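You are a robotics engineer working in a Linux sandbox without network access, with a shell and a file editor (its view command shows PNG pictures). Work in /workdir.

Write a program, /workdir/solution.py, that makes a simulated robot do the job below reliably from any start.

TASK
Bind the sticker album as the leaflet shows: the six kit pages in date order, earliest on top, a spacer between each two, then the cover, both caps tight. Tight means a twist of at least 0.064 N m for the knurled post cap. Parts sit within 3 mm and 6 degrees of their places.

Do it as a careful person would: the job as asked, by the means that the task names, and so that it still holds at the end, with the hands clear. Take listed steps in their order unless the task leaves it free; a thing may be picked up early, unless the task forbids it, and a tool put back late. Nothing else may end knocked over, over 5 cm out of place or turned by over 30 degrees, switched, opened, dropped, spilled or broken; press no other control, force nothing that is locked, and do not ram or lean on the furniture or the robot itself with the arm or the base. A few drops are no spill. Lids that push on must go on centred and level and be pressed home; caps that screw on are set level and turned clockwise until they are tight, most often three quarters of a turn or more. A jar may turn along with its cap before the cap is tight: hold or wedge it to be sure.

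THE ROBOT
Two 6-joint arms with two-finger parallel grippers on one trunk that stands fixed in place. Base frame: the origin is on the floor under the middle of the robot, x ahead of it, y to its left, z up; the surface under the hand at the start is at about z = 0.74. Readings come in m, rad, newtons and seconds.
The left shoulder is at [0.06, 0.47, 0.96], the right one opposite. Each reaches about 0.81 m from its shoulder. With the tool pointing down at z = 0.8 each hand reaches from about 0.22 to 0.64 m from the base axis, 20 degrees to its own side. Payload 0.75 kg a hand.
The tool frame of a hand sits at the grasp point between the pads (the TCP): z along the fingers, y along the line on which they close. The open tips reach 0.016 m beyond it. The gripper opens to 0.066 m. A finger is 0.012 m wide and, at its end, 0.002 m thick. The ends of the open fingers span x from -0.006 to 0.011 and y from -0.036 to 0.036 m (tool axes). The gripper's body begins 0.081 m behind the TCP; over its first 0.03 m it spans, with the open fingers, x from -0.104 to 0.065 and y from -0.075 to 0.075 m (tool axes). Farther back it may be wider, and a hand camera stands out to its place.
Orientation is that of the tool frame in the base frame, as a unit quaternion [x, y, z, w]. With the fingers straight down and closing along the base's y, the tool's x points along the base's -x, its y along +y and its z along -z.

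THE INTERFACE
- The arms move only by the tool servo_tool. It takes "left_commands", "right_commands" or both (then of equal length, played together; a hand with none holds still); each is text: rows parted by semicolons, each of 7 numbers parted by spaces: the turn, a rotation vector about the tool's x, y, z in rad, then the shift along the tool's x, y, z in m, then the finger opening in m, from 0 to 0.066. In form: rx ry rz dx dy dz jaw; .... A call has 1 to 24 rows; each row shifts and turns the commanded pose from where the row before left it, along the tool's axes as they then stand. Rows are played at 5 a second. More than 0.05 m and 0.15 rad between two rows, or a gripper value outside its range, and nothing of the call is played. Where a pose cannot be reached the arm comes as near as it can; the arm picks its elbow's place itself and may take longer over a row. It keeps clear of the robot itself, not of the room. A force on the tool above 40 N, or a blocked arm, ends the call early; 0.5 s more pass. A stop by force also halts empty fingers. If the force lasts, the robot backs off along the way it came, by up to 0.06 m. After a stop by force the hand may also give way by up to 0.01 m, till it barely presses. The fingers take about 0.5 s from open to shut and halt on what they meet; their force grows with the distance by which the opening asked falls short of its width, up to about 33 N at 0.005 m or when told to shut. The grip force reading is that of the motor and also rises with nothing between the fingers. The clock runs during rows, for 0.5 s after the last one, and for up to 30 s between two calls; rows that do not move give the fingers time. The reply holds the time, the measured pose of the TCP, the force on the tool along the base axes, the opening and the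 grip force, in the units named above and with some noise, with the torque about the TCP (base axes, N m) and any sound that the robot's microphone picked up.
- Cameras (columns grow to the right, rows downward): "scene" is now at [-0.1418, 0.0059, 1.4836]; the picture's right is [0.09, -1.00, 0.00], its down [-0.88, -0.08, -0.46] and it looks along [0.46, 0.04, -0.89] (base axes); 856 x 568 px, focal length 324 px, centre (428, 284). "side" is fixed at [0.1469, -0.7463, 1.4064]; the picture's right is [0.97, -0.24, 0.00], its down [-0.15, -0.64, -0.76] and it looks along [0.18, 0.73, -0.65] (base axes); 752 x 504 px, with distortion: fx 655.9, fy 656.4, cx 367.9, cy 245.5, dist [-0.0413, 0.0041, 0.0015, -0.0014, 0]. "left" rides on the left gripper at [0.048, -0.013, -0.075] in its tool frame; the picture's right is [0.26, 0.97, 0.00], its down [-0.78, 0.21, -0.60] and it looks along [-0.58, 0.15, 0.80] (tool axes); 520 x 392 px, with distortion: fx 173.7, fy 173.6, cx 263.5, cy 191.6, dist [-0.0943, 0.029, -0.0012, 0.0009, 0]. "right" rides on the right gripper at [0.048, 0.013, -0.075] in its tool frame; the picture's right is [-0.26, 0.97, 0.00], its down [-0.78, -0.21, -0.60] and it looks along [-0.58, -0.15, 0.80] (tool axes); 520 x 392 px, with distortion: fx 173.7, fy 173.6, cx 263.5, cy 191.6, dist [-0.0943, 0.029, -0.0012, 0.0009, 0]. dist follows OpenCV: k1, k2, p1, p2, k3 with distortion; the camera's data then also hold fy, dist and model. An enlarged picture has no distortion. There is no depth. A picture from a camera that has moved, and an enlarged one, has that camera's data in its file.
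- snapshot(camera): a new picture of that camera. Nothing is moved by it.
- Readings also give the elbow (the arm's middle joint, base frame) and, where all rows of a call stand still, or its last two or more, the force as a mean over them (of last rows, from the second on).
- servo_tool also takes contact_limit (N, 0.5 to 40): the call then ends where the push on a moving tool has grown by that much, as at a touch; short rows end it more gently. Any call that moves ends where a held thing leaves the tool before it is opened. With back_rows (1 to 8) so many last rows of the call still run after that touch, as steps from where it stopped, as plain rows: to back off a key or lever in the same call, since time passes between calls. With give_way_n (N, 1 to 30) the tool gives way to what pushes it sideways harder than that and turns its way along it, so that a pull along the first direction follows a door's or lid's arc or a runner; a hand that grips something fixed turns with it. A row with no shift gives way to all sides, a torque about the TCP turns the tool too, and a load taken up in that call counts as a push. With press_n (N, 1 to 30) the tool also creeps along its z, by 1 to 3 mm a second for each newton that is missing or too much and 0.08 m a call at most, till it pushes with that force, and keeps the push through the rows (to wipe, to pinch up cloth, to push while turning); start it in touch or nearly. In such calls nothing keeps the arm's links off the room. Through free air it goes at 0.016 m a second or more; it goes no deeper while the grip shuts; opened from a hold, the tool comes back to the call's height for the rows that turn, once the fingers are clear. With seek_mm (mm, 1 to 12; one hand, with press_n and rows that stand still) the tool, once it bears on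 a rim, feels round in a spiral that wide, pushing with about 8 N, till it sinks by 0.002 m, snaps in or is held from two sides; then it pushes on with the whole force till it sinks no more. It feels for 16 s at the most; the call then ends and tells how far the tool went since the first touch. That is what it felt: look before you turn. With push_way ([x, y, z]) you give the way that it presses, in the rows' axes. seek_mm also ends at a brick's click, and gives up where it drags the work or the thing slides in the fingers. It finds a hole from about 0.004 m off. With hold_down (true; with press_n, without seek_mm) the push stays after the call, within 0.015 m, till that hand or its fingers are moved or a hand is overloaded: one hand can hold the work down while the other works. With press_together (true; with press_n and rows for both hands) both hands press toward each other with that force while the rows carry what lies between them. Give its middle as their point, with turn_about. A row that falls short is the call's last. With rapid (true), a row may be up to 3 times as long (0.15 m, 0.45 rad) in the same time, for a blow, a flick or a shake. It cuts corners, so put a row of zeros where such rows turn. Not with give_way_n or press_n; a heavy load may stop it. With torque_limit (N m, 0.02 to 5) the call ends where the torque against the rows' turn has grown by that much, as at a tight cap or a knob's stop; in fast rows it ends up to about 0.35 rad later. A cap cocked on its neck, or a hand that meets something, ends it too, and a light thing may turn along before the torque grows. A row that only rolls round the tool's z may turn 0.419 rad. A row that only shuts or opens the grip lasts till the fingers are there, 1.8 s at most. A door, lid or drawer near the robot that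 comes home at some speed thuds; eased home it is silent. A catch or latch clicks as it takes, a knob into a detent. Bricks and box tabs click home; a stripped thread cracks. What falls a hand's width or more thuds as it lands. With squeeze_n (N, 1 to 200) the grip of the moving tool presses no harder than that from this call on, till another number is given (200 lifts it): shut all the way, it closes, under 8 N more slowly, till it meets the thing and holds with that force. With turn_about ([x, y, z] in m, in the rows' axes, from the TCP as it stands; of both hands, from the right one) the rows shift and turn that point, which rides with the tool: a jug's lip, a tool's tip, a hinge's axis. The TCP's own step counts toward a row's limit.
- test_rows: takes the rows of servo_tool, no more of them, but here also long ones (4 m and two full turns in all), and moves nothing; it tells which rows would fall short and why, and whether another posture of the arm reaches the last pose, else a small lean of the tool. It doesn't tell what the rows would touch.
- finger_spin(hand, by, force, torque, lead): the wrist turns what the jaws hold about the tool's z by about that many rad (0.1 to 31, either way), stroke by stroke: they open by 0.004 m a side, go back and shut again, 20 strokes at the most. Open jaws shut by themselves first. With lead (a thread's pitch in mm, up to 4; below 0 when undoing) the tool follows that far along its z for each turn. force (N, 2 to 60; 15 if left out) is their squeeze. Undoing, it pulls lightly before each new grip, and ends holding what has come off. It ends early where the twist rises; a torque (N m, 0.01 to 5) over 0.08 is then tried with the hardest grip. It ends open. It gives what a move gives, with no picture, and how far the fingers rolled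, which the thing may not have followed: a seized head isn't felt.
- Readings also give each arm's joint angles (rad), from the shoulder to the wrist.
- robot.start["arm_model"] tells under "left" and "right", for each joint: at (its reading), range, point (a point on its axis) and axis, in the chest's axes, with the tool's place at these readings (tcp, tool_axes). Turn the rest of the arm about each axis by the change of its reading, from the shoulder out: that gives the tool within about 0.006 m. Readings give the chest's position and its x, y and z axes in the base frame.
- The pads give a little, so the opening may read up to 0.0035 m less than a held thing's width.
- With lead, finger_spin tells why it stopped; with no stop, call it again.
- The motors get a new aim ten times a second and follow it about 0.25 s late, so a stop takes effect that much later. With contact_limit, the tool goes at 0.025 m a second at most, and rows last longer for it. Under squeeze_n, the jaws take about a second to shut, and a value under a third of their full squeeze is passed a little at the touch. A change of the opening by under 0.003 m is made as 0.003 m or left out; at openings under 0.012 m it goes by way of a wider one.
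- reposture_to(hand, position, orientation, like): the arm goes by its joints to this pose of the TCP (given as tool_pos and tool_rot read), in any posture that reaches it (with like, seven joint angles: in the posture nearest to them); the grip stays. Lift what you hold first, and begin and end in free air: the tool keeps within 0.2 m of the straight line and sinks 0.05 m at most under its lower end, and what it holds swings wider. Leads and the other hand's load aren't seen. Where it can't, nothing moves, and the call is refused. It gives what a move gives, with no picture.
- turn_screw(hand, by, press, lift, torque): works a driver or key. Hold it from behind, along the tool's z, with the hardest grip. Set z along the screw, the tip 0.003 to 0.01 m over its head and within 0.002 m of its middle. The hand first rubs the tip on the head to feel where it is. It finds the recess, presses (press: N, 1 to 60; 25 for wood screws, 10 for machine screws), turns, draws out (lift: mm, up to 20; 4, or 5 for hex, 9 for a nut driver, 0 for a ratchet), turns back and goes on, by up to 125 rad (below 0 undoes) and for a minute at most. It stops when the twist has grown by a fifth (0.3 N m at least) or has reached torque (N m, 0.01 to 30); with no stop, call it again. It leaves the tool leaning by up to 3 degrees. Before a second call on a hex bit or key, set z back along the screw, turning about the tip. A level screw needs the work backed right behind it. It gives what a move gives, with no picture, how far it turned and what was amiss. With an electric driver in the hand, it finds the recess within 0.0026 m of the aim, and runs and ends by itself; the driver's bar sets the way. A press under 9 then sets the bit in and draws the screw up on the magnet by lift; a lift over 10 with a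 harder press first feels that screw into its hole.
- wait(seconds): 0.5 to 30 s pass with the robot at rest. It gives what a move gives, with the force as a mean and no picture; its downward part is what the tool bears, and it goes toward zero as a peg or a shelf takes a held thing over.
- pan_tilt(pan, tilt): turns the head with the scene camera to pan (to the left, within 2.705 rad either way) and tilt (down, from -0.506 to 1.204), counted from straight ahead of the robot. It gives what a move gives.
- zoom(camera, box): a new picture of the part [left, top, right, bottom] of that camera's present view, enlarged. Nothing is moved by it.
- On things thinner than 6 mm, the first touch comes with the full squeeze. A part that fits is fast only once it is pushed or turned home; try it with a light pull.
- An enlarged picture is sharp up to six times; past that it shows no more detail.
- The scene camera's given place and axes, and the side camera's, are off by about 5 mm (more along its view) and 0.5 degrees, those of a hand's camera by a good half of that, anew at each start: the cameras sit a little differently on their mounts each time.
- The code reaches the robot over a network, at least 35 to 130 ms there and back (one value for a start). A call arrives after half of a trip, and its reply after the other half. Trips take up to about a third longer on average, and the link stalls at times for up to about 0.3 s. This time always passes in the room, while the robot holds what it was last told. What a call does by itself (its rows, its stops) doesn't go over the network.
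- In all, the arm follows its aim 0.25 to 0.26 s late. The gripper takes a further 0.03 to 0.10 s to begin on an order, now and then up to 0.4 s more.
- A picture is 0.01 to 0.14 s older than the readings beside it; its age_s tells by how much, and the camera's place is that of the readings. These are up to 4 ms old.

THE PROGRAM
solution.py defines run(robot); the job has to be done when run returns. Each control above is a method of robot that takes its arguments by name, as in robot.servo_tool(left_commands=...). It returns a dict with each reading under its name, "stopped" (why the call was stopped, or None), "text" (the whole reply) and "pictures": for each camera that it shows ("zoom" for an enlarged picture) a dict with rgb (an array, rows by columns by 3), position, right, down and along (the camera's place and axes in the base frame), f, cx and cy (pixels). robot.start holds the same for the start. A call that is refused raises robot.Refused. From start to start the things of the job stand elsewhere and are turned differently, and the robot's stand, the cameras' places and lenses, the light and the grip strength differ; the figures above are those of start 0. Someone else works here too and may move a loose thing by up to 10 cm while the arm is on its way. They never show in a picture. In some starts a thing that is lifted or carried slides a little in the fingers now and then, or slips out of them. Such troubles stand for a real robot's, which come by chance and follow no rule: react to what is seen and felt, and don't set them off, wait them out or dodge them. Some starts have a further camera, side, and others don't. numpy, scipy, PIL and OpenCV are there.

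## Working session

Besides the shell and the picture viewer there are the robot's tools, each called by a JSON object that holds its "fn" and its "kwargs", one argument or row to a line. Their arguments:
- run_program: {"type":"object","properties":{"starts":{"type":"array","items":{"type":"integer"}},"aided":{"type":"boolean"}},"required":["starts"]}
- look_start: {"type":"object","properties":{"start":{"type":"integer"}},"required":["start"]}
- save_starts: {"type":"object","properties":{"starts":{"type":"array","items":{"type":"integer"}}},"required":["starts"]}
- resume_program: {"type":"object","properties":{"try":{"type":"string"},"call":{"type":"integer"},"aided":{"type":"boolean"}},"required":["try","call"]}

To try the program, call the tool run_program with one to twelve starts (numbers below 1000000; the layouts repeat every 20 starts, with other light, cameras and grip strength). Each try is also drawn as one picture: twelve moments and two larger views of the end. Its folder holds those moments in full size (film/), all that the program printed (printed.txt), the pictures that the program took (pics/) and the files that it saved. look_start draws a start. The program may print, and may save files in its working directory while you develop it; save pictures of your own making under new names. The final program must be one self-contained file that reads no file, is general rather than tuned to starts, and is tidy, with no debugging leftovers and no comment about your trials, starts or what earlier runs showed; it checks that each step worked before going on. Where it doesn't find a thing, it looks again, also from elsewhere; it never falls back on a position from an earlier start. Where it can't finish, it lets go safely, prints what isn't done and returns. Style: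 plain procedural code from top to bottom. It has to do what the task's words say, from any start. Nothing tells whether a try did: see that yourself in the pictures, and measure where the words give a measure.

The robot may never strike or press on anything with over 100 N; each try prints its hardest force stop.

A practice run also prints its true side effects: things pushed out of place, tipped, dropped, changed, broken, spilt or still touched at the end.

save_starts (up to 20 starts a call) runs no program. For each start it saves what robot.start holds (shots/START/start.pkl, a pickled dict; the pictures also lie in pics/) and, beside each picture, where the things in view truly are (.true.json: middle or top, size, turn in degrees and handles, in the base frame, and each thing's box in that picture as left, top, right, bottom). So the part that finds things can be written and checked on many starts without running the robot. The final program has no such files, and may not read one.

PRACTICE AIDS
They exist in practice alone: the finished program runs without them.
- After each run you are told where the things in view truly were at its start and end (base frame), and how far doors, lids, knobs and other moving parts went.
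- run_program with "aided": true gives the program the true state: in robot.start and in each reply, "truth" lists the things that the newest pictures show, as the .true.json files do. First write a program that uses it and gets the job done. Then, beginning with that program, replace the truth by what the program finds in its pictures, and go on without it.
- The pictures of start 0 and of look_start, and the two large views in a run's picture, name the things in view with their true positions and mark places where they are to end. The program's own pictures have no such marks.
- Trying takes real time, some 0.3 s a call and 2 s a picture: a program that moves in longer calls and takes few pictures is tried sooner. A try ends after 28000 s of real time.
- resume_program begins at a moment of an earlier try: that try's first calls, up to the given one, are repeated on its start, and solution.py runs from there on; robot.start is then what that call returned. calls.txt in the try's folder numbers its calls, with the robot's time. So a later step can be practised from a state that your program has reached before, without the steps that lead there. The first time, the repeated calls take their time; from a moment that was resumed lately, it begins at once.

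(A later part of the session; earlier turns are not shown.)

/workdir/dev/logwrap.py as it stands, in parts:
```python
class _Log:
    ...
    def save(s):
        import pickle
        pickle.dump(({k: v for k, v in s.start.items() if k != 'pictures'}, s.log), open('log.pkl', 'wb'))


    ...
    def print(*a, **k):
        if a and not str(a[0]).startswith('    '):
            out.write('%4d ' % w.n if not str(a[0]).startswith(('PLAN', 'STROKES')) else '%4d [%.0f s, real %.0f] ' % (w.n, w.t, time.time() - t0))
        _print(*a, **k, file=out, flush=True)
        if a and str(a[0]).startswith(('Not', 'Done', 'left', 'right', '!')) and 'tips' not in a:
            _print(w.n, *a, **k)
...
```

```bash
cd /workdir && cat dev/tr.py; python dev/tr.py 021_start0 680 910 cover cap | cut -c1-220 | head -80
```

```text
"""tr.py RUN lo hi [words]: truth changes of the back cover and the caps in the air"""
import pickle,sys
st,L=pickle.load(open('/workdir/runs/%s/log.pkl'%sys.argv[1],'rb'))
last=None; words=sys.argv[4:] or ['back','cap']
for n,name,kw,r in L:
    t=[(x['name'][:12],x['centre'],x['yaw'],x['tilt']) for x in (r.get('truth') or []) if any(w in x['name'] for w in words) and not('cap' in x['name'] and x['centre'][2]<0.77)]
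    if t and t!=last and int(sys.argv[2])<=n<=int(sys.argv[3]): print(n,name[:5],str(t).replace("'","").replace('knurled post','cap').replace('album back c','back')); last=t
680 zoom [(album front , [0.447, -0.064, 0.777], -90.0, 0)]
681 servo [(album front , [0.447, -0.064, 0.777], -90.0, 0), (back, [0.44, -0.064, 0.769], -90.0, 0)]
688 servo [(album front , [0.447, -0.064, 0.777], -90.0, 0), (cap, [0.284, -0.027, 0.771], 90.0, 1), (back, [0.44, -0.064, 0.769], -90.0, 0)]
690 zoom [(album front , [0.447, -0.064, 0.777], -90.0, 0), (cap, [0.284, -0.026, 0.771], 90.0, 1), (back, [0.44, -0.064, 0.769], -90.0, 0)]
691 servo [(album front , [0.447, -0.064, 0.777], -90.0, 0), (cap, [0.52, -0.046, 0.82], 45.0, 1), (back, [0.44, -0.064, 0.769], -90.0, 0)]
694 servo [(album front , [0.447, -0.064, 0.777], -90.0, 0), (cap, [0.518, -0.045, 0.807], 45.0, 0), (back, [0.44, -0.064, 0.769], -90.0, 0)]
697 servo [(album front , [0.447, -0.064, 0.777], -90.0, 0), (cap, [0.518, -0.045, 0.801], 45.0, 0), (back, [0.44, -0.064, 0.769], -90.0, 0)]
698 servo [(album front , [0.447, -0.064, 0.777], -90.0, 0), (cap, [0.519, -0.045, 0.8], 45.0, 0), (back, [0.44, -0.064, 0.769], -90.0, 0)]
699 servo [(album front , [0.447, -0.064, 0.777], -90.0, 0), (cap, [0.519, -0.043, 0.8], 45.0, 0), (back, [0.44, -0.064, 0.769], -90.0, 0)]
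700 servo [(album front , [0.447, -0.064, 0.777], -90.0, 0), (cap, [0.518, -0.044, 0.801], 45.0, 0), (back, [0.44, -0.064, 0.769], -90.0, 0)]
701 servo [(album front , [0.447, -0.064, 0.777], -90.0, 0), (cap, [0.519, -0.045, 0.802], 45.0, 0), (back, [0.44, -0.064, 0.769], -90.0, 0)]
702 snaps [(album front , [0.447, -0.064, 0.777], -90.0, 0), (cap, [0.519, -0.045, 0.801], 45.0, 0), (back, [0.44, -0.064, 0.769], -90.0, 0)]
704 servo [(album front , [0.447, -0.064, 0.777], -90.0, 0), (cap, [0.518, -0.045, 0.791], 45.0, 0), (back, [0.44, -0.064, 0.769], -90.0, 0)]
707 servo [(album front , [0.447, -0.064, 0.777], -90.0, 0), (cap, [0.519, -0.044, 0.791], 45.0, 0), (back, [0.44, -0.064, 0.769], -90.0, 0)]
717 servo [(album front , [0.447, -0.064, 0.777], -89.0, 0), (cap, [0.519, -0.044, 0.791], 45.0, 0), (back, [0.44, -0.064, 0.769], -90.0, 0)]
719 servo [(album front , [0.446, -0.064, 0.777], -90.0, 0), (cap, [0.519, -0.045, 0.791], 45.0, 0), (back, [0.44, -0.064, 0.769], -90.0, 0)]
720 servo [(album front , [0.445, -0.065, 0.777], -90.0, 0), (cap, [0.517, -0.047, 0.791], -61.0, 0), (back, [0.438, -0.065, 0.769], -90.0, 0)]
721 servo [(album front , [0.445, -0.065, 0.777], -90.0, 0), (cap, [0.517, -0.046, 0.791], -62.0, 0), (back, [0.438, -0.065, 0.769], -90.0, 0)]
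723 servo [(album front , [0.446, -0.065, 0.777], -90.0, 0), (cap, [0.518, -0.046, 0.791], -62.0, 0), (back, [0.439, -0.065, 0.769], -90.0, 0)]
724 servo [(album front , [0.445, -0.066, 0.777], -90.0, 0), (cap, [0.516, -0.047, 0.791], -166.0, 0), (back, [0.437, -0.066, 0.769], -90.0, 0)]
725 servo [(album front , [0.445, -0.066, 0.777], -90.0, 0), (cap, [0.517, -0.047, 0.791], -167.0, 0), (back, [0.437, -0.066, 0.769], -90.0, 0)]
726 servo [(album front , [0.445, -0.066, 0.777], -90.0, 0), (cap, [0.516, -0.047, 0.791], -167.0, 0), (back, [0.437, -0.066, 0.769], -90.0, 0)]
727 servo [(album front , [0.446, -0.065, 0.777], -90.0, 0), (cap, [0.518, -0.047, 0.791], -167.0, 1), (back, [0.439, -0.065, 0.77], -90.0, 0)]
728 servo [(album front , [0.445, -0.066, 0.777], -90.0, 0), (cap, [0.516, -0.047, 0.79], 89.0, 0), (back, [0.437, -0.066, 0.769], -90.0, 0)]
729 servo [(album front , [0.445, -0.065, 0.777], -90.0, 0), (cap, [0.517, -0.046, 0.79], 90.0, 0), (back, [0.438, -0.065, 0.769], -90.0, 0)]
730 servo [(album front , [0.445, -0.065, 0.777], -90.0, 0), (cap, [0.517, -0.047, 0.79], 90.0, 0), (back, [0.438, -0.066, 0.769], -90.0, 0)]
731 servo [(album front , [0.446, -0.065, 0.777], -90.0, 0), (cap, [0.518, -0.046, 0.79], 89.0, 0), (back, [0.439, -0.065, 0.769], -90.0, 0)]
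732 servo [(album front , [0.445, -0.066, 0.777], -90.0, 0), (cap, [0.516, -0.047, 0.79], -18.0, 0), (back, [0.437, -0.066, 0.769], -90.0, 0)]
736 servo [(album front , [0.446, -0.065, 0.777], -91.0, 1), (cap, [0.518, -0.047, 0.79], -18.0, 1), (back, [0.438, -0.066, 0.77], -90.0, 1)]
737 servo [(album front , [0.444, -0.066, 0.777], -91.0, 0), (cap, [0.515, -0.048, 0.79], -124.0, 0), (back, [0.436, -0.067, 0.769], -90.0, 0)]
739 servo [(album front , [0.444, -0.066, 0.777], -90.0, 0), (cap, [0.515, -0.048, 0.79], -124.0, 0), (back, [0.436, -0.067, 0.769], -90.0, 0)]
740 servo [(album front , [0.445, -0.066, 0.777], -91.0, 0), (cap, [0.517, -0.048, 0.79], -124.0, 0), (back, [0.437, -0.066, 0.769], -90.0, 0)]
741 servo [(album front , [0.442, -0.067, 0.777], -91.0, 0), (cap, [0.514, -0.049, 0.79], 131.0, 0), (back, [0.435, -0.068, 0.769], -91.0, 0)]
742 servo [(album front , [0.443, -0.066, 0.777], -90.0, 1), (cap, [0.515, -0.048, 0.79], 132.0, 1), (back, [0.436, -0.067, 0.769], -90.0, 1)]
743 servo [(album front , [0.443, -0.067, 0.777], -90.0, 0), (cap, [0.515, -0.049, 0.79], 132.0, 0), (back, [0.436, -0.067, 0.769], -90.0, 0)]
744 servo [(album front , [0.444, -0.066, 0.778], -91.0, 1), (cap, [0.516, -0.048, 0.79], 128.0, 1), (back, [0.436, -0.067, 0.77], -90.0, 1)]
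745 servo [(album front , [0.442, -0.068, 0.777], -91.0, 0), (cap, [0.514, -0.05, 0.789], 20.0, 0), (back, [0.434, -0.068, 0.769], -91.0, 0)]
746 servo [(album front , [0.442, -0.067, 0.777], -90.0, 1), (cap, [0.514, -0.048, 0.789], 20.0, 1), (back, [0.435, -0.067, 0.769], -90.0, 1)]
747 servo [(album front , [0.442, -0.067, 0.777], -90.0, 0), (cap, [0.514, -0.049, 0.789], 20.0, 0), (back, [0.435, -0.068, 0.769], -90.0, 0)]
748 servo [(album front , [0.443, -0.066, 0.779], -91.0, 2), (cap, [0.516, -0.049, 0.79], 20.0, 2), (back, [0.436, -0.067, 0.772], -91.0, 2)]
749 servo [(album front , [0.442, -0.067, 0.777], -91.0, 0), (cap, [0.514, -0.05, 0.789], -85.0, 0), (back, [0.435, -0.068, 0.769], -91.0, 0)]
750 servo [(album front , [0.442, -0.067, 0.777], -91.0, 0), (cap, [0.514, -0.049, 0.789], -84.0, 0), (back, [0.435, -0.068, 0.769], -90.0, 0)]
751 servo [(album front , [0.442, -0.067, 0.777], -91.0, 0), (cap, [0.514, -0.05, 0.789], -84.0, 0), (back, [0.435, -0.068, 0.769], -91.0, 0)]
753 servo [(album front , [0.443, -0.066, 0.778], -91.0, 1), (cap, [0.516, -0.049, 0.789], -87.0, 1), (back, [0.436, -0.067, 0.771], -91.0, 1)]
754 servo [(album front , [0.442, -0.068, 0.777], -91.0, 0), (cap, [0.514, -0.05, 0.789], 166.0, 0), (back, [0.435, -0.068, 0.769], -91.0, 0)]
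755 servo [(album front , [0.442, -0.067, 0.777], -90.0, 1), (cap, [0.514, -0.048, 0.789], 166.0, 1), (back, [0.435, -0.067, 0.769], -90.0, 1)]
756 servo [(album front , [0.442, -0.067, 0.777], -91.0, 0), (cap, [0.514, -0.05, 0.789], 166.0, 0), (back, [0.435, -0.068, 0.769], -91.0, 0)]
757 servo [(album front , [0.444, -0.066, 0.779], -92.0, 2), (cap, [0.516, -0.049, 0.789], 162.0, 2), (back, [0.436, -0.066, 0.771], -91.0, 2)]
758 servo [(album front , [0.442, -0.067, 0.777], -91.0, 0), (cap, [0.514, -0.05, 0.789], 56.0, 0), (back, [0.435, -0.068, 0.769], -91.0, 0)]
759 servo [(album front , [0.442, -0.067, 0.777], -91.0, 0), (cap, [0.514, -0.049, 0.789], 56.0, 0), (back, [0.435, -0.068, 0.769], -91.0, 0)]
760 servo [(album front , [0.442, -0.067, 0.777], -91.0, 0), (cap, [0.514, -0.05, 0.789], 56.0, 0), (back, [0.435, -0.068, 0.769], -91.0, 0)]
761 servo [(album front , [0.443, -0.066, 0.778], -91.0, 1), (cap, [0.516, -0.049, 0.789], 55.0, 1), (back, [0.436, -0.067, 0.771], -91.0, 1)]
762 servo [(album front , [0.442, -0.067, 0.777], -91.0, 0), (cap, [0.514, -0.05, 0.788], -50.0, 0), (back, [0.435, -0.068, 0.769], -91.0, 0)]
764 servo [(album front , [0.442, -0.067, 0.777], -91.0, 0), (cap, [0.514, -0.05, 0.789], -50.0, 0), (back, [0.435, -0.068, 0.769], -91.0, 0)]
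765 servo [(album front , [0.443, -0.066, 0.777], -91.0, 0), (cap, [0.515, -0.049, 0.789], -53.0, 0), (back, [0.436, -0.067, 0.769], -91.0, 0)]
766 servo [(album front , [0.442, -0.067, 0.777], -91.0, 0), (cap, [0.514, -0.05, 0.788], -161.0, 0), (back, [0.435, -0.068, 0.769], -91.0, 0)]
770 servo [(album front , [0.443, -0.066, 0.779], -91.0, 2), (cap, [0.516, -0.049, 0.788], -162.0, 2), (back, [0.436, -0.067, 0.771], -91.0, 2)]
771 servo [(album front , [0.442, -0.068, 0.777], -91.0, 0), (cap, [0.514, -0.05, 0.788], 94.0, 0), (back, [0.435, -0.068, 0.769], -91.0, 0)]
772 servo [(album front , [0.442, -0.067, 0.777], -91.0, 0), (cap, [0.514, -0.049, 0.788], 94.0, 0), (back, [0.435, -0.068, 0.769], -90.0, 0)]
773 servo [(album front , [0.443, -0.067, 0.777], -90.0, 0), (cap, [0.514, -0.05, 0.788], 94.0, 0), (back, [0.435, -0.068, 0.769], -90.0, 0)]
774 servo [(album front , [0.442, -0.068, 0.777], -90.0, 0), (cap, [0.514, -0.05, 0.789], 94.0, 0), (back, [0.435, -0.068, 0.769], -90.0, 0)]
775 servo [(album front , [0.441, -0.068, 0.777], -91.0, 0), (cap, [0.513, -0.051, 0.788], 44.0, 0), (back, [0.434, -0.069, 0.769], -91.0, 0)]
776 servo [(album front , [0.441, -0.068, 0.777], -90.0, 0), (cap, [0.514, -0.05, 0.788], 44.0, 0), (back, [0.434, -0.068, 0.769], -90.0, 0)]
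778 servo [(album front , [0.441, -0.068, 0.777], -90.0, 0), (cap, [0.514, -0.05, 0.788], 44.0, 0), (back, [0.434, -0.068, 0.769], -91.0, 0)]
779 servo [(album front , [0.442, -0.066, 0.778], -91.0, 2), (cap, [0.514, -0.048, 0.789], 44.0, 2), (back, [0.435, -0.067, 0.77], -91.0, 2)]
780 servo [(album front , [0.441, -0.067, 0.776], -91.0, 0), (cap, [0.513, -0.051, 0.788], 43.0, 0), (back, [0.434, -0.068, 0.769], -91.0, 0)]
781 servo [(album front , [0.442, -0.067, 0.777], -91.0, 0), (cap, [0.514, -0.05, 0.788], 44.0, 0), (back, [0.435, -0.068, 0.769], -91.0, 0)]
784 servo [(album front , [0.442, -0.066, 0.778], -92.0, 2), (cap, [0.514, -0.049, 0.788], 44.0, 2), (back, [0.435, -0.067, 0.77], -91.0, 2)]
785 servo [(album front , [0.441, -0.067, 0.777], -92.0, 0), (cap, [0.513, -0.051, 0.788], 43.0, 0), (back, [0.434, -0.068, 0.769], -91.0, 0)]
786 servo [(album front , [0.442, -0.066, 0.777], -91.0, 1), (cap, [0.514, -0.049, 0.788], 44.0, 1), (back, [0.435, -0.068, 0.769], -91.0, 1)]
788 servo [(album front , [0.442, -0.066, 0.777], -91.0, 0), (cap, [0.514, -0.05, 0.788], 44.0, 0), (back, [0.435, -0.068, 0.769], -91.0, 0)]
802 servo [(album front , [0.442, -0.066, 0.777], -91.0, 0), (cap, [0.514, -0.05, 0.788], 44.0, 0), (cap, [0.279, -0.103, 0.776], 89.0, 0), (back, [0.435, -0.068, 0.769], -91.0, 0)]
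804 zoom [(album front , [0.442, -0.066, 0.777], -91.0, 0), (cap, [0.514, -0.05, 0.788], 44.0, 0), (cap, [0.279, -0.102, 0.776], 89.0, 0), (back, [0.435, -0.068, 0.769], -91.0, 0)]
805 servo [(album front , [0.442, -0.066, 0.777], -91.0, 0), (cap, [0.514, -0.05, 0.788], 44.0, 0), (cap, [0.511, -0.082, 0.822], 45.0, 0), (back, [0.435, -0.068, 0.769], -91.0, 0)]
806 snaps [(album front , [0.442, -0.066, 0.777], -91.0, 0), (cap, [0.514, -0.05, 0.788], 44.0, 0), (cap, [0.512, -0.082, 0.822], 45.0, 0), (back, [0.435, -0.068, 0.769], -91.0, 0)]
808 servo [(album front , [0.442, -0.066, 0.777], -91.0, 0), (cap, [0.514, -0.05, 0.788], 44.0, 0), (cap, [0.515, -0.084, 0.805], 45.0, 0), (back, [0.435, -0.068, 0.769], -91.0, 0)]
809 snaps [(album front , [0.442, -0.066, 0.777], -91.0, 0), (cap, [0.514, -0.05, 0.788], 44.0, 0), (cap, [0.514, -0.084, 0.805], 45.0, 0), (back, [0.435, -0.068, 0.769], -91.0, 0)]
810 zoom [(album front , [0.442, -0.066, 0.777], -91.0, 0), (cap, [0.514, -0.05, 0.788], 44.0, 0), (cap, [0.514, -0.083, 0.805], 45.0, 1), (back, [0.435, -0.068, 0.769], -91.0, 0)]
811 servo [(album front , [0.442, -0.066, 0.777], -91.0, 0), (cap, [0.514, -0.05, 0.788], 44.0, 0), (cap, [0.513, -0.088, 0.801], 44.0, 1), (back, [0.435, -0.068, 0.769], -91.0, 0)]
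812 servo [(album front , [0.442, -0.066, 0.777], -91.0, 0), (cap, [0.514, -0.05, 0.788], 44.0, 0), (cap, [0.512, -0.088, 0.801], 45.0, 0), (back, [0.435, -0.068, 0.769], -91.0, 0)]
```

```bash
cd /workdir && python dev/tr.py 021_start0 0 910 board | cut -c1-120 | head -70; python dev/tr.py 021_start0 822 910 back cap | cut -c1-200 | head -70
```

```text
1 servo [(album board, [0.39, -0.02, 0.748], -90.0, 0)]
720 servo [(album board, [0.389, -0.021, 0.748], -90.0, 0)]
724 servo [(album board, [0.388, -0.021, 0.748], -90.0, 0)]
737 servo [(album board, [0.387, -0.022, 0.748], -90.0, 0)]
741 servo [(album board, [0.386, -0.023, 0.748], -91.0, 0)]
745 servo [(album board, [0.385, -0.023, 0.748], -91.0, 0)]
748 servo [(album board, [0.386, -0.023, 0.748], -91.0, 0)]
749 servo [(album board, [0.385, -0.023, 0.748], -91.0, 0)]
753 servo [(album board, [0.386, -0.023, 0.748], -91.0, 0)]
775 servo [(album board, [0.385, -0.024, 0.748], -91.0, 0)]
841 servo [(album board, [0.385, -0.023, 0.748], -91.0, 0)]
865 servo [(album board, [0.385, -0.022, 0.748], -91.0, 0)]
866 servo [(album board, [0.386, -0.022, 0.748], -91.0, 0)]
875 servo [(album board, [0.386, -0.021, 0.748], -91.0, 0)]
822 zoom [(cap, [0.514, -0.05, 0.788], 44.0, 0), (cap, [0.513, -0.088, 0.791], 44.0, 0), (back, [0.434, -0.068, 0.769], -91.0, 0)]
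835 servo [(cap, [0.513, -0.051, 0.788], 44.0, 0), (cap, [0.513, -0.089, 0.791], 44.0, 0), (back, [0.434, -0.068, 0.769], -91.0, 0)]
836 servo [(cap, [0.513, -0.049, 0.788], 44.0, 0), (cap, [0.513, -0.087, 0.791], -71.0, 0), (back, [0.434, -0.068, 0.769], -90.0, 0)]
837 servo [(cap, [0.514, -0.049, 0.788], 44.0, 0), (cap, [0.514, -0.087, 0.791], -72.0, 0), (back, [0.435, -0.068, 0.769], -90.0, 0)]
838 servo [(cap, [0.514, -0.05, 0.788], 44.0, 0), (cap, [0.514, -0.088, 0.791], -72.0, 0), (back, [0.435, -0.068, 0.769], -90.0, 0)]
839 servo [(cap, [0.513, -0.051, 0.788], 44.0, 0), (cap, [0.513, -0.089, 0.791], -72.0, 0), (back, [0.434, -0.068, 0.769], -91.0, 0)]
840 servo [(cap, [0.513, -0.049, 0.788], 44.0, 0), (cap, [0.513, -0.087, 0.791], 174.0, 0), (back, [0.434, -0.068, 0.769], -90.0, 0)]
841 servo [(cap, [0.515, -0.049, 0.788], 44.0, 1), (cap, [0.515, -0.087, 0.791], 174.0, 1), (back, [0.436, -0.067, 0.771], -90.0, 1)]
842 servo [(cap, [0.514, -0.049, 0.788], 44.0, 0), (cap, [0.514, -0.087, 0.791], 174.0, 0), (back, [0.435, -0.067, 0.769], -90.0, 0)]
843 servo [(cap, [0.514, -0.049, 0.788], 44.0, 0), (cap, [0.513, -0.087, 0.791], 173.0, 0), (back, [0.434, -0.067, 0.769], -91.0, 0)]
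844 servo [(cap, [0.514, -0.049, 0.788], 44.0, 0), (cap, [0.514, -0.087, 0.79], 58.0, 0), (back, [0.435, -0.067, 0.769], -90.0, 0)]
845 servo [(cap, [0.515, -0.049, 0.788], 44.0, 0), (cap, [0.514, -0.087, 0.79], 58.0, 1), (back, [0.435, -0.067, 0.769], -90.0, 0)]
846 servo [(cap, [0.514, -0.049, 0.788], 44.0, 0), (cap, [0.514, -0.087, 0.79], 57.0, 0), (back, [0.435, -0.067, 0.769], -90.0, 0)]
847 servo [(cap, [0.514, -0.05, 0.788], 44.0, 0), (cap, [0.513, -0.088, 0.79], 58.0, 0), (back, [0.434, -0.068, 0.769], -91.0, 0)]
848 servo [(cap, [0.514, -0.049, 0.788], 44.0, 0), (cap, [0.514, -0.087, 0.79], -56.0, 0), (back, [0.435, -0.067, 0.769], -90.0, 0)]
849 servo [(cap, [0.515, -0.048, 0.788], 44.0, 1), (cap, [0.515, -0.086, 0.79], -55.0, 1), (back, [0.436, -0.067, 0.77], -90.0, 1)]
850 servo [(cap, [0.514, -0.049, 0.788], 44.0, 0), (cap, [0.514, -0.087, 0.79], -55.0, 0), (back, [0.435, -0.067, 0.769], -90.0, 0)]
852 servo [(cap, [0.514, -0.049, 0.788], 44.0, 0), (cap, [0.513, -0.087, 0.79], -56.0, 0), (back, [0.434, -0.067, 0.769], -91.0, 0)]
853 servo [(cap, [0.514, -0.048, 0.788], 44.0, 0), (cap, [0.514, -0.086, 0.79], -172.0, 0), (back, [0.435, -0.067, 0.769], -90.0, 0)]
855 servo [(cap, [0.514, -0.049, 0.788], 44.0, 0), (cap, [0.514, -0.087, 0.79], -172.0, 0), (back, [0.435, -0.067, 0.769], -90.0, 0)]
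856 servo [(cap, [0.514, -0.049, 0.788], 44.0, 0), (cap, [0.513, -0.087, 0.79], -172.0, 0), (back, [0.434, -0.067, 0.769], -91.0, 0)]
857 servo [(cap, [0.514, -0.048, 0.788], 44.0, 0), (cap, [0.514, -0.086, 0.789], 73.0, 0), (back, [0.435, -0.067, 0.769], -90.0, 0)]
858 servo [(cap, [0.514, -0.048, 0.788], 44.0, 0), (cap, [0.514, -0.086, 0.79], 73.0, 0), (back, [0.435, -0.067, 0.769], -90.0, 0)]
859 servo [(cap, [0.514, -0.049, 0.788], 44.0, 0), (cap, [0.514, -0.087, 0.79], 73.0, 0), (back, [0.435, -0.067, 0.769], -90.0, 0)]
860 servo [(cap, [0.514, -0.049, 0.788], 44.0, 0), (cap, [0.513, -0.087, 0.79], 73.0, 0), (back, [0.434, -0.067, 0.769], -90.0, 0)]
861 servo [(cap, [0.514, -0.048, 0.788], 44.0, 0), (cap, [0.514, -0.086, 0.789], -43.0, 0), (back, [0.435, -0.067, 0.769], -90.0, 0)]
862 servo [(cap, [0.515, -0.048, 0.788], 44.0, 1), (cap, [0.515, -0.086, 0.789], -43.0, 1), (back, [0.435, -0.067, 0.77], -90.0, 1)]
863 servo [(cap, [0.514, -0.048, 0.788], 44.0, 0), (cap, [0.514, -0.086, 0.789], -43.0, 0), (back, [0.435, -0.067, 0.769], -90.0, 0)]
864 servo [(cap, [0.514, -0.049, 0.788], 44.0, 0), (cap, [0.513, -0.087, 0.789], -43.0, 0), (back, [0.434, -0.067, 0.769], -91.0, 0)]
865 servo [(cap, [0.514, -0.048, 0.788], 44.0, 0), (cap, [0.514, -0.086, 0.789], -158.0, 0), (back, [0.435, -0.067, 0.769], -90.0, 0)]
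866 servo [(cap, [0.516, -0.047, 0.788], 44.0, 1), (cap, [0.516, -0.085, 0.789], -158.0, 1), (back, [0.436, -0.066, 0.77], -90.0, 1)]
867 servo [(cap, [0.515, -0.047, 0.788], 44.0, 0), (cap, [0.515, -0.085, 0.789], -159.0, 0), (back, [0.436, -0.066, 0.769], -90.0, 0)]
869 servo [(cap, [0.514, -0.048, 0.788], 44.0, 0), (cap, [0.514, -0.086, 0.789], -159.0, 0), (back, [0.435, -0.067, 0.769], -91.0, 0)]
870 servo [(cap, [0.515, -0.047, 0.788], 44.0, 0), (cap, [0.515, -0.085, 0.789], 89.0, 0), (back, [0.436, -0.066, 0.769], -90.0, 0)]
873 servo [(cap, [0.514, -0.048, 0.788], 44.0, 0), (cap, [0.514, -0.086, 0.789], 89.0, 0), (back, [0.435, -0.066, 0.769], -90.0, 0)]
874 servo [(cap, [0.515, -0.047, 0.788], 44.0, 0), (cap, [0.515, -0.085, 0.788], -27.0, 0), (back, [0.436, -0.066, 0.769], -90.0, 0)]
875 servo [(cap, [0.515, -0.047, 0.788], 44.0, 1), (cap, [0.515, -0.085, 0.789], -27.0, 1), (back, [0.436, -0.066, 0.77], -90.0, 1)]
876 servo [(cap, [0.515, -0.047, 0.788], 44.0, 0), (cap, [0.515, -0.085, 0.789], -28.0, 0), (back, [0.436, -0.066, 0.769], -90.0, 0)]
877 servo [(cap, [0.515, -0.047, 0.788], 44.0, 0), (cap, [0.514, -0.085, 0.789], -27.0, 0), (back, [0.436, -0.066, 0.769], -90.0, 0)]
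878 servo [(cap, [0.515, -0.047, 0.788], 44.0, 0), (cap, [0.515, -0.085, 0.788], -140.0, 0), (back, [0.436, -0.066, 0.769], -90.0, 0)]
879 servo [(cap, [0.516, -0.047, 0.788], 44.0, 1), (cap, [0.515, -0.085, 0.788], -140.0, 1), (back, [0.436, -0.066, 0.77], -90.0, 1)]
880 servo [(cap, [0.515, -0.047, 0.788], 44.0, 0), (cap, [0.515, -0.085, 0.788], -140.0, 0), (back, [0.436, -0.066, 0.769], -90.0, 0)]
881 servo [(cap, [0.514, -0.048, 0.788], 44.0, 0), (cap, [0.514, -0.086, 0.788], -140.0, 0), (back, [0.435, -0.066, 0.769], -91.0, 0)]
882 servo [(cap, [0.515, -0.047, 0.788], 44.0, 0), (cap, [0.515, -0.085, 0.788], 104.0, 0), (back, [0.436, -0.066, 0.769], -90.0, 0)]
883 servo [(cap, [0.515, -0.047, 0.788], 44.0, 0), (cap, [0.515, -0.085, 0.788], 103.0, 0), (back, [0.436, -0.066, 0.769], -90.0, 0)]
887 servo [(cap, [0.514, -0.047, 0.788], 44.0, 0), (cap, [0.514, -0.085, 0.788], 58.0, 0), (back, [0.435, -0.065, 0.769], -90.0, 0)]
888 servo [(cap, [0.515, -0.047, 0.788], 44.0, 0), (cap, [0.514, -0.085, 0.788], 58.0, 0), (back, [0.436, -0.066, 0.769], -90.0, 0)]
890 servo [(cap, [0.515, -0.047, 0.788], 44.0, 0), (cap, [0.515, -0.085, 0.788], 58.0, 0), (back, [0.436, -0.066, 0.769], -90.0, 0)]
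892 servo [(cap, [0.514, -0.047, 0.788], 44.0, 0), (cap, [0.514, -0.085, 0.788], 44.0, 0), (back, [0.435, -0.065, 0.769], -91.0, 0)]
896 servo [(cap, [0.514, -0.047, 0.788], 44.0, 0), (cap, [0.514, -0.085, 0.788], 45.0, 0), (back, [0.435, -0.065, 0.769], -91.0, 0)]
897 servo [(cap, [0.514, -0.047, 0.788], 44.0, 0), (cap, [0.514, -0.085, 0.788], 44.0, 0), (back, [0.435, -0.065, 0.769], -91.0, 0)]
898 servo [(cap, [0.514, -0.047, 0.788], 44.0, 0), (cap, [0.514, -0.085, 0.788], 45.0, 0), (back, [0.435, -0.065, 0.769], -91.0, 0)]
901 servo [(cap, [0.515, -0.047, 0.788], 44.0, 0), (cap, [0.515, -0.085, 0.788], 45.0, 0), (back, [0.436, -0.066, 0.769], -91.0, 0)]
902 servo [(cap, [0.514, -0.047, 0.788], 44.0, 0), (cap, [0.514, -0.085, 0.788], 44.0, 0), (back, [0.435, -0.065, 0.769], -91.0, 0)]
909 servo [(cap, [0.514, -0.047, 0.788], 44.0, 0), (cap, [0.514, -0.085, 0.788], 44.0, 0)]
```

```bash
cd /workdir && sed -n '681,740p' runs/021_start0/debug.txt | grep "look\| open" | cut -c1-200; sed -n '771,800p' runs/021_start0/debug.txt | cut -c1-200
```

```text
 710   look right 0.54 False 5 (5, [(64, 39), (29, 19)]) moved [-0.5 -9.8  6.1  1.3 -1.5 -1.7] sd [0.5  0.65 0.71 0.29 0.14 0.17]
 712   look right 0.38 False 8 (0, [(42, 40), (18, 9)]) moved [-1.1  1.9 -1.1 -0.3  0.1  0. ] sd [0.22 0.43 0.55 0.31 0.14 0.06]
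 714   look right 0.36 False 8 (0, [(32, 30), (8, 5)]) moved [ 0.2  0.9  0.1 -0.3  0.   0.2] sd [0.19 0.52 0.8  0.38 0.18 0.05]
 716   open [-1.1 -0.9 -1.5  0.1  0.2  0.3] [-3.9 -5.4  0.8] [ 0.11 -0.03  0.01] 28.9
 717   open [-0.5  0.4  0.4  0.3  0.1  0.1] [-5.6 -3.7  1.2] [ 0.02 -0.07 -0.01] 28.9
 718   look right 0.28 False 8 (5, [(34, 11), (9, 5)]) moved [ 1.   1.1  0.9 -0.8 -1.4 -2.1] sd [0.27 1.06 1.27 0.77 0.21 0.07]
 722   open [-0.4  0.3  0.4  0.1 -0.1 -0.1] [-6.3 -3.9 -0.3] [ 0.02 -0.05 -0.03] 30.0
 726   open [ 0.2 -0.2  0.3  0.2 -0.1 -0.1] [-6.1 -3.3  0.5] [-0.03 -0.07  0.01] 29.6
 730   open [-0.4 -0.8  0.1 -0.2  0.1  0.1] [-5.2 -3.8  1. ] [ 0.   -0.11  0.  ] 30.0
 734   open [ 0.1 -0.2  0.3  0.2 -0.1 -0.1] [-4.9 -3.8 -0.3] [ 0.   -0.11 -0.03] 30.0
 735   look right 0.54 False 2 (2, [(27, 25), (7, 7)]) moved [ 2.3  2.8  0.6 -0.7 -0.   0.2] sd [0.16 0.51 0.95 0.56 0.16 0.05]
 739   open [ 0.1 -0.1  1.2 -0.  -0.1 -0. ] [-5.2 -4.4  1.2] [-0.01 -0.06 -0.04] 29.6
 743   open [-0.1 -0.4  0.6 -0.   0.1  0.1] [-5.6 -3.5  1.4] [-0.05 -0.06 -0.03] 30.0
 747   open [ 0.5 -0.4  1.   0.  -0.2 -0.1] [-5.4 -4.   1.1] [ 0.02 -0.07 -0.04] 29.6
 751   open [ 0.5 -0.6  1.  -0.   0.1  0.1] [-5.3 -2.9  0.9] [ 0.01 -0.05 -0.04] 29.6
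 752   look right 0.38 False 8 (5, [(29, 26), (7, 5)]) moved [ 3.3  4.9  0.2 -0.6 -0.   0.5] sd [0.56 0.52 0.99 0.56 0.17 0.15]
 756   open [ 1.1  0.3  1.1 -0.1  0.2 -0.1] [-5.3 -4.1  0.3] [ 0.02 -0.09 -0.03] 29.6
 760   open [ 0.4  0.   0.8 -0.2  0.  -0. ] [-5.4 -3.6  0. ] [-0.01 -0.07 -0.04] 29.6
 764   open [ 0.5  0.2  0.6  0.1 -0.1 -0.1] [-5.5 -4.2  0.3] [ 0.   -0.09 -0.02] 30.0
 768   open [ 1.1  0.6 -0.1  0.  -0.1 -0.1] [-5.9 -4.4  0.4] [ 0.01 -0.11 -0.02] 29.6
 769   look right 0.13 False 8 (8, [(39, 11), (9, 2)]) moved [-6.9 -5.7 -1.1  0.8 -0.9  1. ] sd [0.68 0.28 0.63 0.34 1.02 0.07]
 773   open [ 0.1 -0.8 -2.9 -0.5  0.3 -0.2] [-1.9 -1.1 -0.5] [ 0.   -0.04 -0.02] 29.6
 778   open [-1.5 -0.6 -4.2 -0.4  0.5  0. ] [ 4.1  4.7 -2.5] [-0.08  0.   -0.04] 29.6
 783   open [-0.6 -1.5 -1.8 -0.3  0.5  0. ] [ 3.3  4.8 -1.7] [-0.08  0.07 -0.04] 29.6
 788   open [ 0.7 -0.5  0.  -0.1  0.  -0. ] [-5.1 -4.   1.4] [-0.05 -0.09 -0.01] 29.6
 789   look right 0.21 False 8 (8, [(34, 14), (8, 3)]) moved [-6.1 -6.2  0.4 -2.5 -0.4  0.9] sd [0.27 0.41 0.84 0.61 0.46 0.09]
 826   look right 0.71 False 0 (0, [(62, 59), (29, 25)]) moved [-0.4 -0.9 -0.4 -0.1  0.2  0.2] sd [0.16 0.2  0.3  0.11 0.1  0.04]
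 828   look right 0.58 False 0 (0, [(45, 41), (27, 19)]) moved [ 0.7  0.5 -0.  -0.2  0.2  0.2] sd [0.15 0.19 0.27 0.13 0.1  0.04]
 830   look right 0.64 False 0 (0, [(41, 39), (16, 14)]) moved [ 0.5  0.8 -0.8 -0.4  0.3  0.2] sd [0.13 0.19 0.32 0.13 0.12 0.04]
 831   cap 0.95 [-0.13  0.19 35.75 -0.03 -0.07  0.  ]
 832   open [-1.5  1.1 -0.2  0.4  0.1  0.1] [-4.8 -5.3  0. ] [0.11 0.   0.  ] 28.9
 833   open [-0.9  1.3  0.5  0.2  0.3 -0.1] [-5.5 -3.6  0.9] [ 0.01 -0.1  -0.02] 28.9
 834   look right 0.52 False 0 (0, [(41, 39), (17, 12)]) moved [ 0.2  0.1 -0.2 -0.3  0.1  0.1] sd [0.13 0.18 0.31 0.14 0.12 0.04]
 836   turned [-3.5 -2.4 -0.6  0.4  1.3 -0.3] [ -8.7 -13.1   9.9] [0.   0.04 0.05] 14.8
 837 stroke 0.32 turns [0.]
 838   open [-1.4  1.4  0.9  0.4  0.4 -0. ] [-5.  -3.6  0.6] [ 0.04 -0.09 -0.02] 30.0
 840   turned [-3.1 -2.3 -0.5  0.1  1.4 -0.3] [-10.4 -14.5  10.3] [0.02 0.08 0.05] 14.8
 841 stroke 0.64 turns [0. 0.]
 842   open [-0.2  1.9  0.5  0.2  0.2  0. ] [-6.3 -2.9  0.4] [ 0.   -0.09 -0.01] 29.6
 844   turned [-3.7 -1.1 -0.6  0.4  1.3 -0.3] [ -9.2 -13.1   9.4] [ 0.02 -0.08  0.05] 14.8
 845 stroke 0.96 turns [0. 0.]
 846   open [-1.1  1.4 -0.4  0.1  0.1 -0.1] [-5.  -3.8  0.8] [ 0.   -0.07 -0.06] 30.0
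 848   turned [-3.4 -1.1 -0.3  0.3  1.4 -0.3] [-10.6 -15.4  11.1] [0.02 0.01 0.07] 14.8
 849 stroke 1.28 turns [0.   0.02]
 850   open [-0.6  1.5  0.1  0.1  0.1 -0.2] [-4.8 -3.   0.5] [-0.02 -0.09 -0.04] 30.0
 851   look right 0.64 False 0 (0, [(41, 39), (16, 14)]) moved [-0.2 -0.5 -0.1 -0.2  0.2  0.1] sd [0.13 0.19 0.32 0.14 0.12 0.04]
 853   turned [-4.  -1.5 -0.4  0.3  1.4 -0.6] [-11.4 -14.4  10.9] [-0.01  0.05  0.05] 14.8
 854 stroke 1.60 turns [0.02 0.  ]
 855   open [-0.7  0.3 -1.   0.1  0.1  0.1] [-5.5 -2.9 -0.1] [ 0.03 -0.08  0.  ] 29.6
 857   turned [-3.6 -1.3 -0.6  0.5  1.5 -0.2] [-10.1 -14.1  11.5] [-0.02  0.    0.05] 14.8
 858 stroke 1.92 turns [0. 0.]
 859   open [-0.2 -0.   0.3 -0.4  0.1 -0.1] [-5.2 -3.5 -0.3] [ 0.03 -0.06 -0.03] 30.0
 861   turned [-4.  -0.9 -0.4  0.6  1.3 -0.3] [-12.4 -15.8  12.1] [0.   0.04 0.05] 14.4
 862 stroke 2.24 turns [0. 0.]
 863   open [-0.8 -0.2 -0.8  0.1  0.  -0.3] [-4.9 -3.4 -0.4] [ 0.   -0.03 -0.05] 29.6
 865   turned [-4.4 -1.  -0.5  0.5  1.6 -0.5] [-10.2 -13.8  11.7] [-0.05  0.03  0.03] 15.2
```

```bash
cd /workdir && ls runs/021_start0/ runs/021_start0/film; python -c "
from PIL import Image
im=Image.open('runs/021_start0/film.png'); print(im.size)
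a=im.crop((960,650,1260,850)).resize((1200,800),Image.LANCZOS); a.save('tmp/a.png')"
```

```text
runs/021_start0/:
calls.txt
debug.txt
film
film.png
log.pkl
pics
printed.txt
solution.py

runs/021_start0/film:
00_0s.png
01_52s.png
02_87s.png
03_141s.png
04_201s.png
05_320s.png
06_452s.png
07_663s.png
08_777s.png
09_963s.png
10_1127s.png
11_1333s.png
(1280, 1000)
```

View /workdir/tmp/a.png

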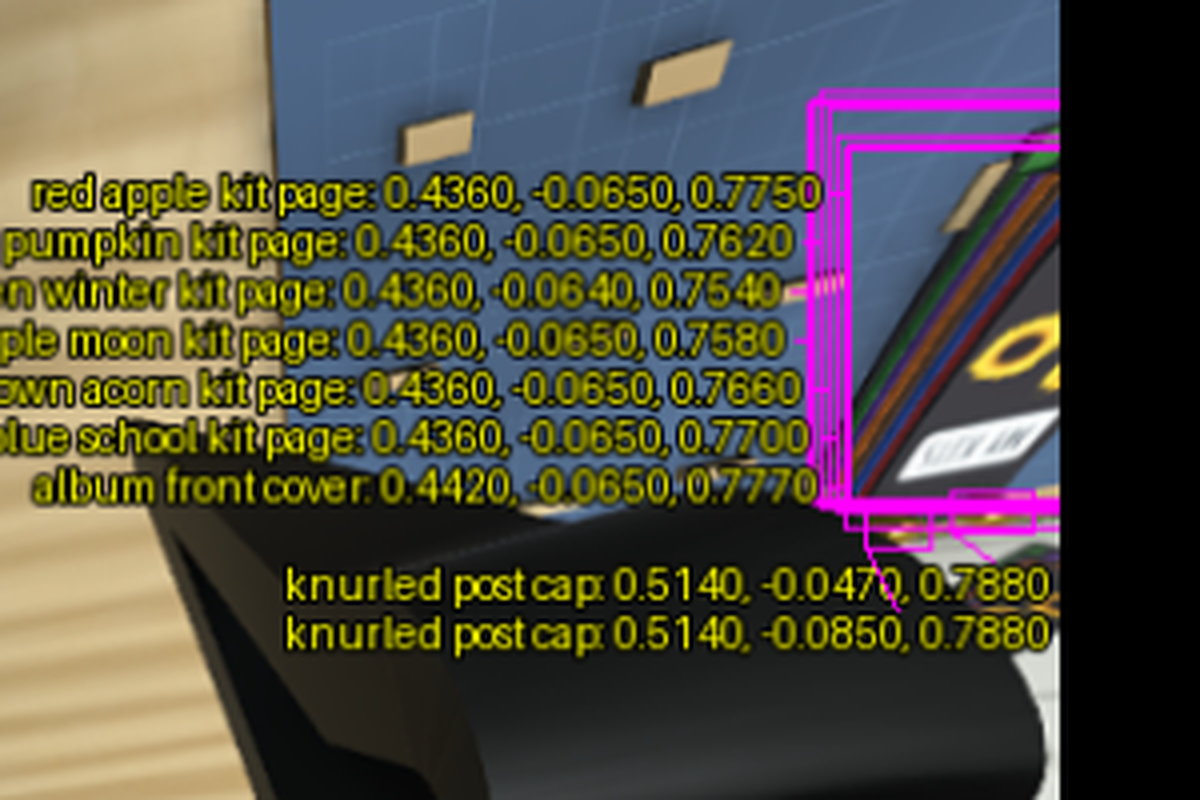

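```bash
cd /workdir && sed -n '385,420p;456,490p' runs/021_start0/debug.txt | grep -v "  look" | cut -c1-160; sed -n '6,37p' runs/021_start0/debug.txt | grep -v "  look" | cut -c1-160
```

```text
 414 [532 s, real 1082] PLAN red left cost 6.5 x -100 pitch 30 direct yaws -0 -0
 418   lying red 1.00 [ 0.3 -0.1  0.1  0.  -0.2 -0.1]
 418   over [-0.7 -1.8 17.2  0.1  0.1  0.2]
 419   sunk [-1.6  0.2 -2.4  0.1  0.   0. ] extra 0.0 [ 0.7 -1.3  1.3]
 420   width 55.4
 422   grip 1.00 [ 0.8  1.   0.1 -0.3 -0.2  0.5]
 424   grip 1.00 [ 0.1  0.1 -0.1  0.   0.   0. ]
 426   grip 1.00 [ 0. -0. -0.  0.  0.  0.]
 427   lined False [-0.9 -0.5 -1.5 -0.1  0.1  0. ]
 428   lined False [ 0.6  0.3 -1.7 -0.1  0.2  0.1]
 429   lined False [ 0.1  1.1 -3.4  0.1  0.1  0.1]
 430   lined False [ 0.7  0.2  0.3 -0.2  0.1 -0.1]
 431   grip 1.00 [ 0.  -0.1  0.9 -0.  -0.5 -0.1]
 431   lined True [ 0.4 -0.1  1.   0.  -0.6 -0.2]
 433   grip 1.00 [-0.   0.   0.2 -0.  -0.1  0. ]
 433 TAP red 0 0.0045 [-0.6 -1.3 39.8 -0.1 -0.3 -0.1] [-1.  -1.5 40.1 -0.  -0.3 -0. ] [1.  0.5 0.9]
 435   grip 1.00 [-0.1 -0.   7.   0.1 -3.8 -0. ]
 435 TAP red 0 0.0065 [-1.9 -1.2 32.3 -0.1  0.1 -0.1] [-2.3 -1.3 39.9  0.1 -3.8 -0.1] [-2.8  6.5  1.7]
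 439   grip 1.00 [ 0.1  0.1  2.1  0.  -1.2  0.1]
 441   grip 1.00 [-0.  0. -0. -0.  0.  0.]
 443   sunk [-0.2 -2.9  0.7 -0.6 -0.3 -0.1] extra 0.0 [-1.1  1.4  1.5]
 448 cap score 0.605948
 448 cap score 0.6022305
 448     cover [ 129.1 -132.     8. ] [-0.  0.  0.]; 448     red [128.1 128.7   8. ] [-0.  0. -0.]; 448     cap 0 [-105.  -80.    0.] [0. 0. 0.]; 448     cap 1 
 448 [577 s, real 1207] PLAN red left cost 6.5 x -100 pitch 30 direct yaws -0 -0
 485 [634 s, real 1332] PLAN red left cost 6.4 x -100 pitch 30 direct yaws -1 -0
 489   lying red 1.00 [ 0.3 -0.1  0.1 -0.  -0.2 -0.1]
 489   over [ 1.4 -0.9 16.5  0.  -0.1  0. ]
 490   sunk [-0.1 -1.4  0.8 -0.5  0.  -0. ] extra 0.0 [ 0.8 -0.7  2.3]
 491   width 55.4
 493   grip 1.00 [ 0.6  0.6 -0.   0.  -0.1  0.3]
 495   grip 1.00 [ 0.1  0.2 -0.1  0.   0.   0.1]
 497   grip 1.00 [-0.  -0.1 -0.  -0.   0.  -0. ]
 498   lined False [-0.3  1.8 -2.9 -0.1  0.3  0.1]
 499   lined False [-0.6  0.2  2.9 -0.1 -0.3  0.2]
 500   lined False [-0.3 -1.8 -1.5  0.   0.1 -0.2]
 501   lined False [-1.4 -1.8 -1.2  0.3 -0.2 -0.1]
 502   lined False [-0.3  1.  -2.7  0.   0.1 -0.1]
 503   lined False [ 0.6 -1.   0.7 -0.3  0.2  0.1]
 504   lined False [-0.2 -1.8  1.4 -0.1 -0.1 -0.2]
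 505   lined False [-0.3  0.2  0.4 -0.2  0.1  0.1]
 506   grip 1.00 [ 0.  -0.1  3.7 -0.3 -2.  -0.1]
 506   lined True [-0.4 -0.3  4.7 -0.4 -2.1  0.1]
 509   grip 1.00 [ 0.  -0.  -0.1  0.   0.   0. ]
 511   grip 1.00 [ 0.   0.1 -0.   0.   0.   0. ]
 513   sunk [-2.4  1.3 -1.2 -0.   0.2 -0.4] extra 0.0 [ 1.2 -0.2  2.3]
 518 cap score 0.60966545
 518 cap score 0.5910781
 518     cover [ 129.1 -132.     8. ] [-0.  0.  0.]; 518     red [123.6 126.    8. ] [-0.   0.  -0.9]; 518     cap 0 [-105.   -9.    0.] [0. 0. 0.]; 518     cap
 518 [686 s, real 1437] PLAN red left cost 6.5 x -100 pitch 30 direct yaws -1 -0
  12 [11 s, real 29] PLAN green left cost 12.6 x -115 pitch 33 direct yaws -0 -0
  17   lying green 1.00 [ 0.5  0.1 -0.   0.1 -0.2 -0. ]
  17   over [ 1.6 -2.  15.6 -0.1 -0.2  0.3]
  19   lying green 0.93 [-0.   0.   0.5  0.  -0.2  0. ]
  19   over [ 0.1  0.3 12.2  0.1 -0.2  0. ]
  21   sunk [-0.9 -0.6 -1.5  0.2  0.2 -0.1] extra 1.0 [ 0.2 -0.6  1.1]
  22   width 55.4
  24   grip 0.80 [ 0.7 -0.2  0.8 -0.2 -0.6 -0.1]
  26   grip 0.76 [ 0.1  0.2 -0.1  0.   0.   0.1]
  28   grip 0.74 [-0.  -0.1  0.  -0.1  0.  -0. ]
  29   lined False [-1.4  0.3 -2.4  0.   0.3 -0. ]
  30   lined False [ 0.1  1.3 -0.4  0.1  0.   0.2]
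  31   lined False [-0.8  0.3 -0.1  0.1  0.  -0. ]
  32   lined False [-0.4 -0.8  0.4  0.   0.1 -0.2]
  33   grip 0.80 [ 0.1  0.1  1.1  0.1 -0.5  0.1]
  33   lined True [-0.6 -0.6  2.   0.2 -0.5 -0. ]
  34   lined False [-0.4 -1.8  0.1 -0.1  0.  -0.2]
  35   lined False [ 0.2  0.5  0.2 -0.2  0.   0.2]
  36   grip 0.76 [-0.   0.  -0.1  0.   0.   0. ]
  36   lined True [-0.3  0.3  0.1  0.   0.1  0.2]
  38   grip 0.80 [ 0.  -0.1  0.9 -0.1 -0.4 -0. ]
  38 TAP green 0 0.0045 [ 0.4 -0.4 35.4 -0.1 -0.2 -0. ] [-0.1 -0.6 36.3 -0.  -0.5 -0. ] [ 0.2 -1.5  0.5]
  42 SEATED green 54 1.00 [ 0.   0.4 -0.1  0.1  0.   1. ]
```

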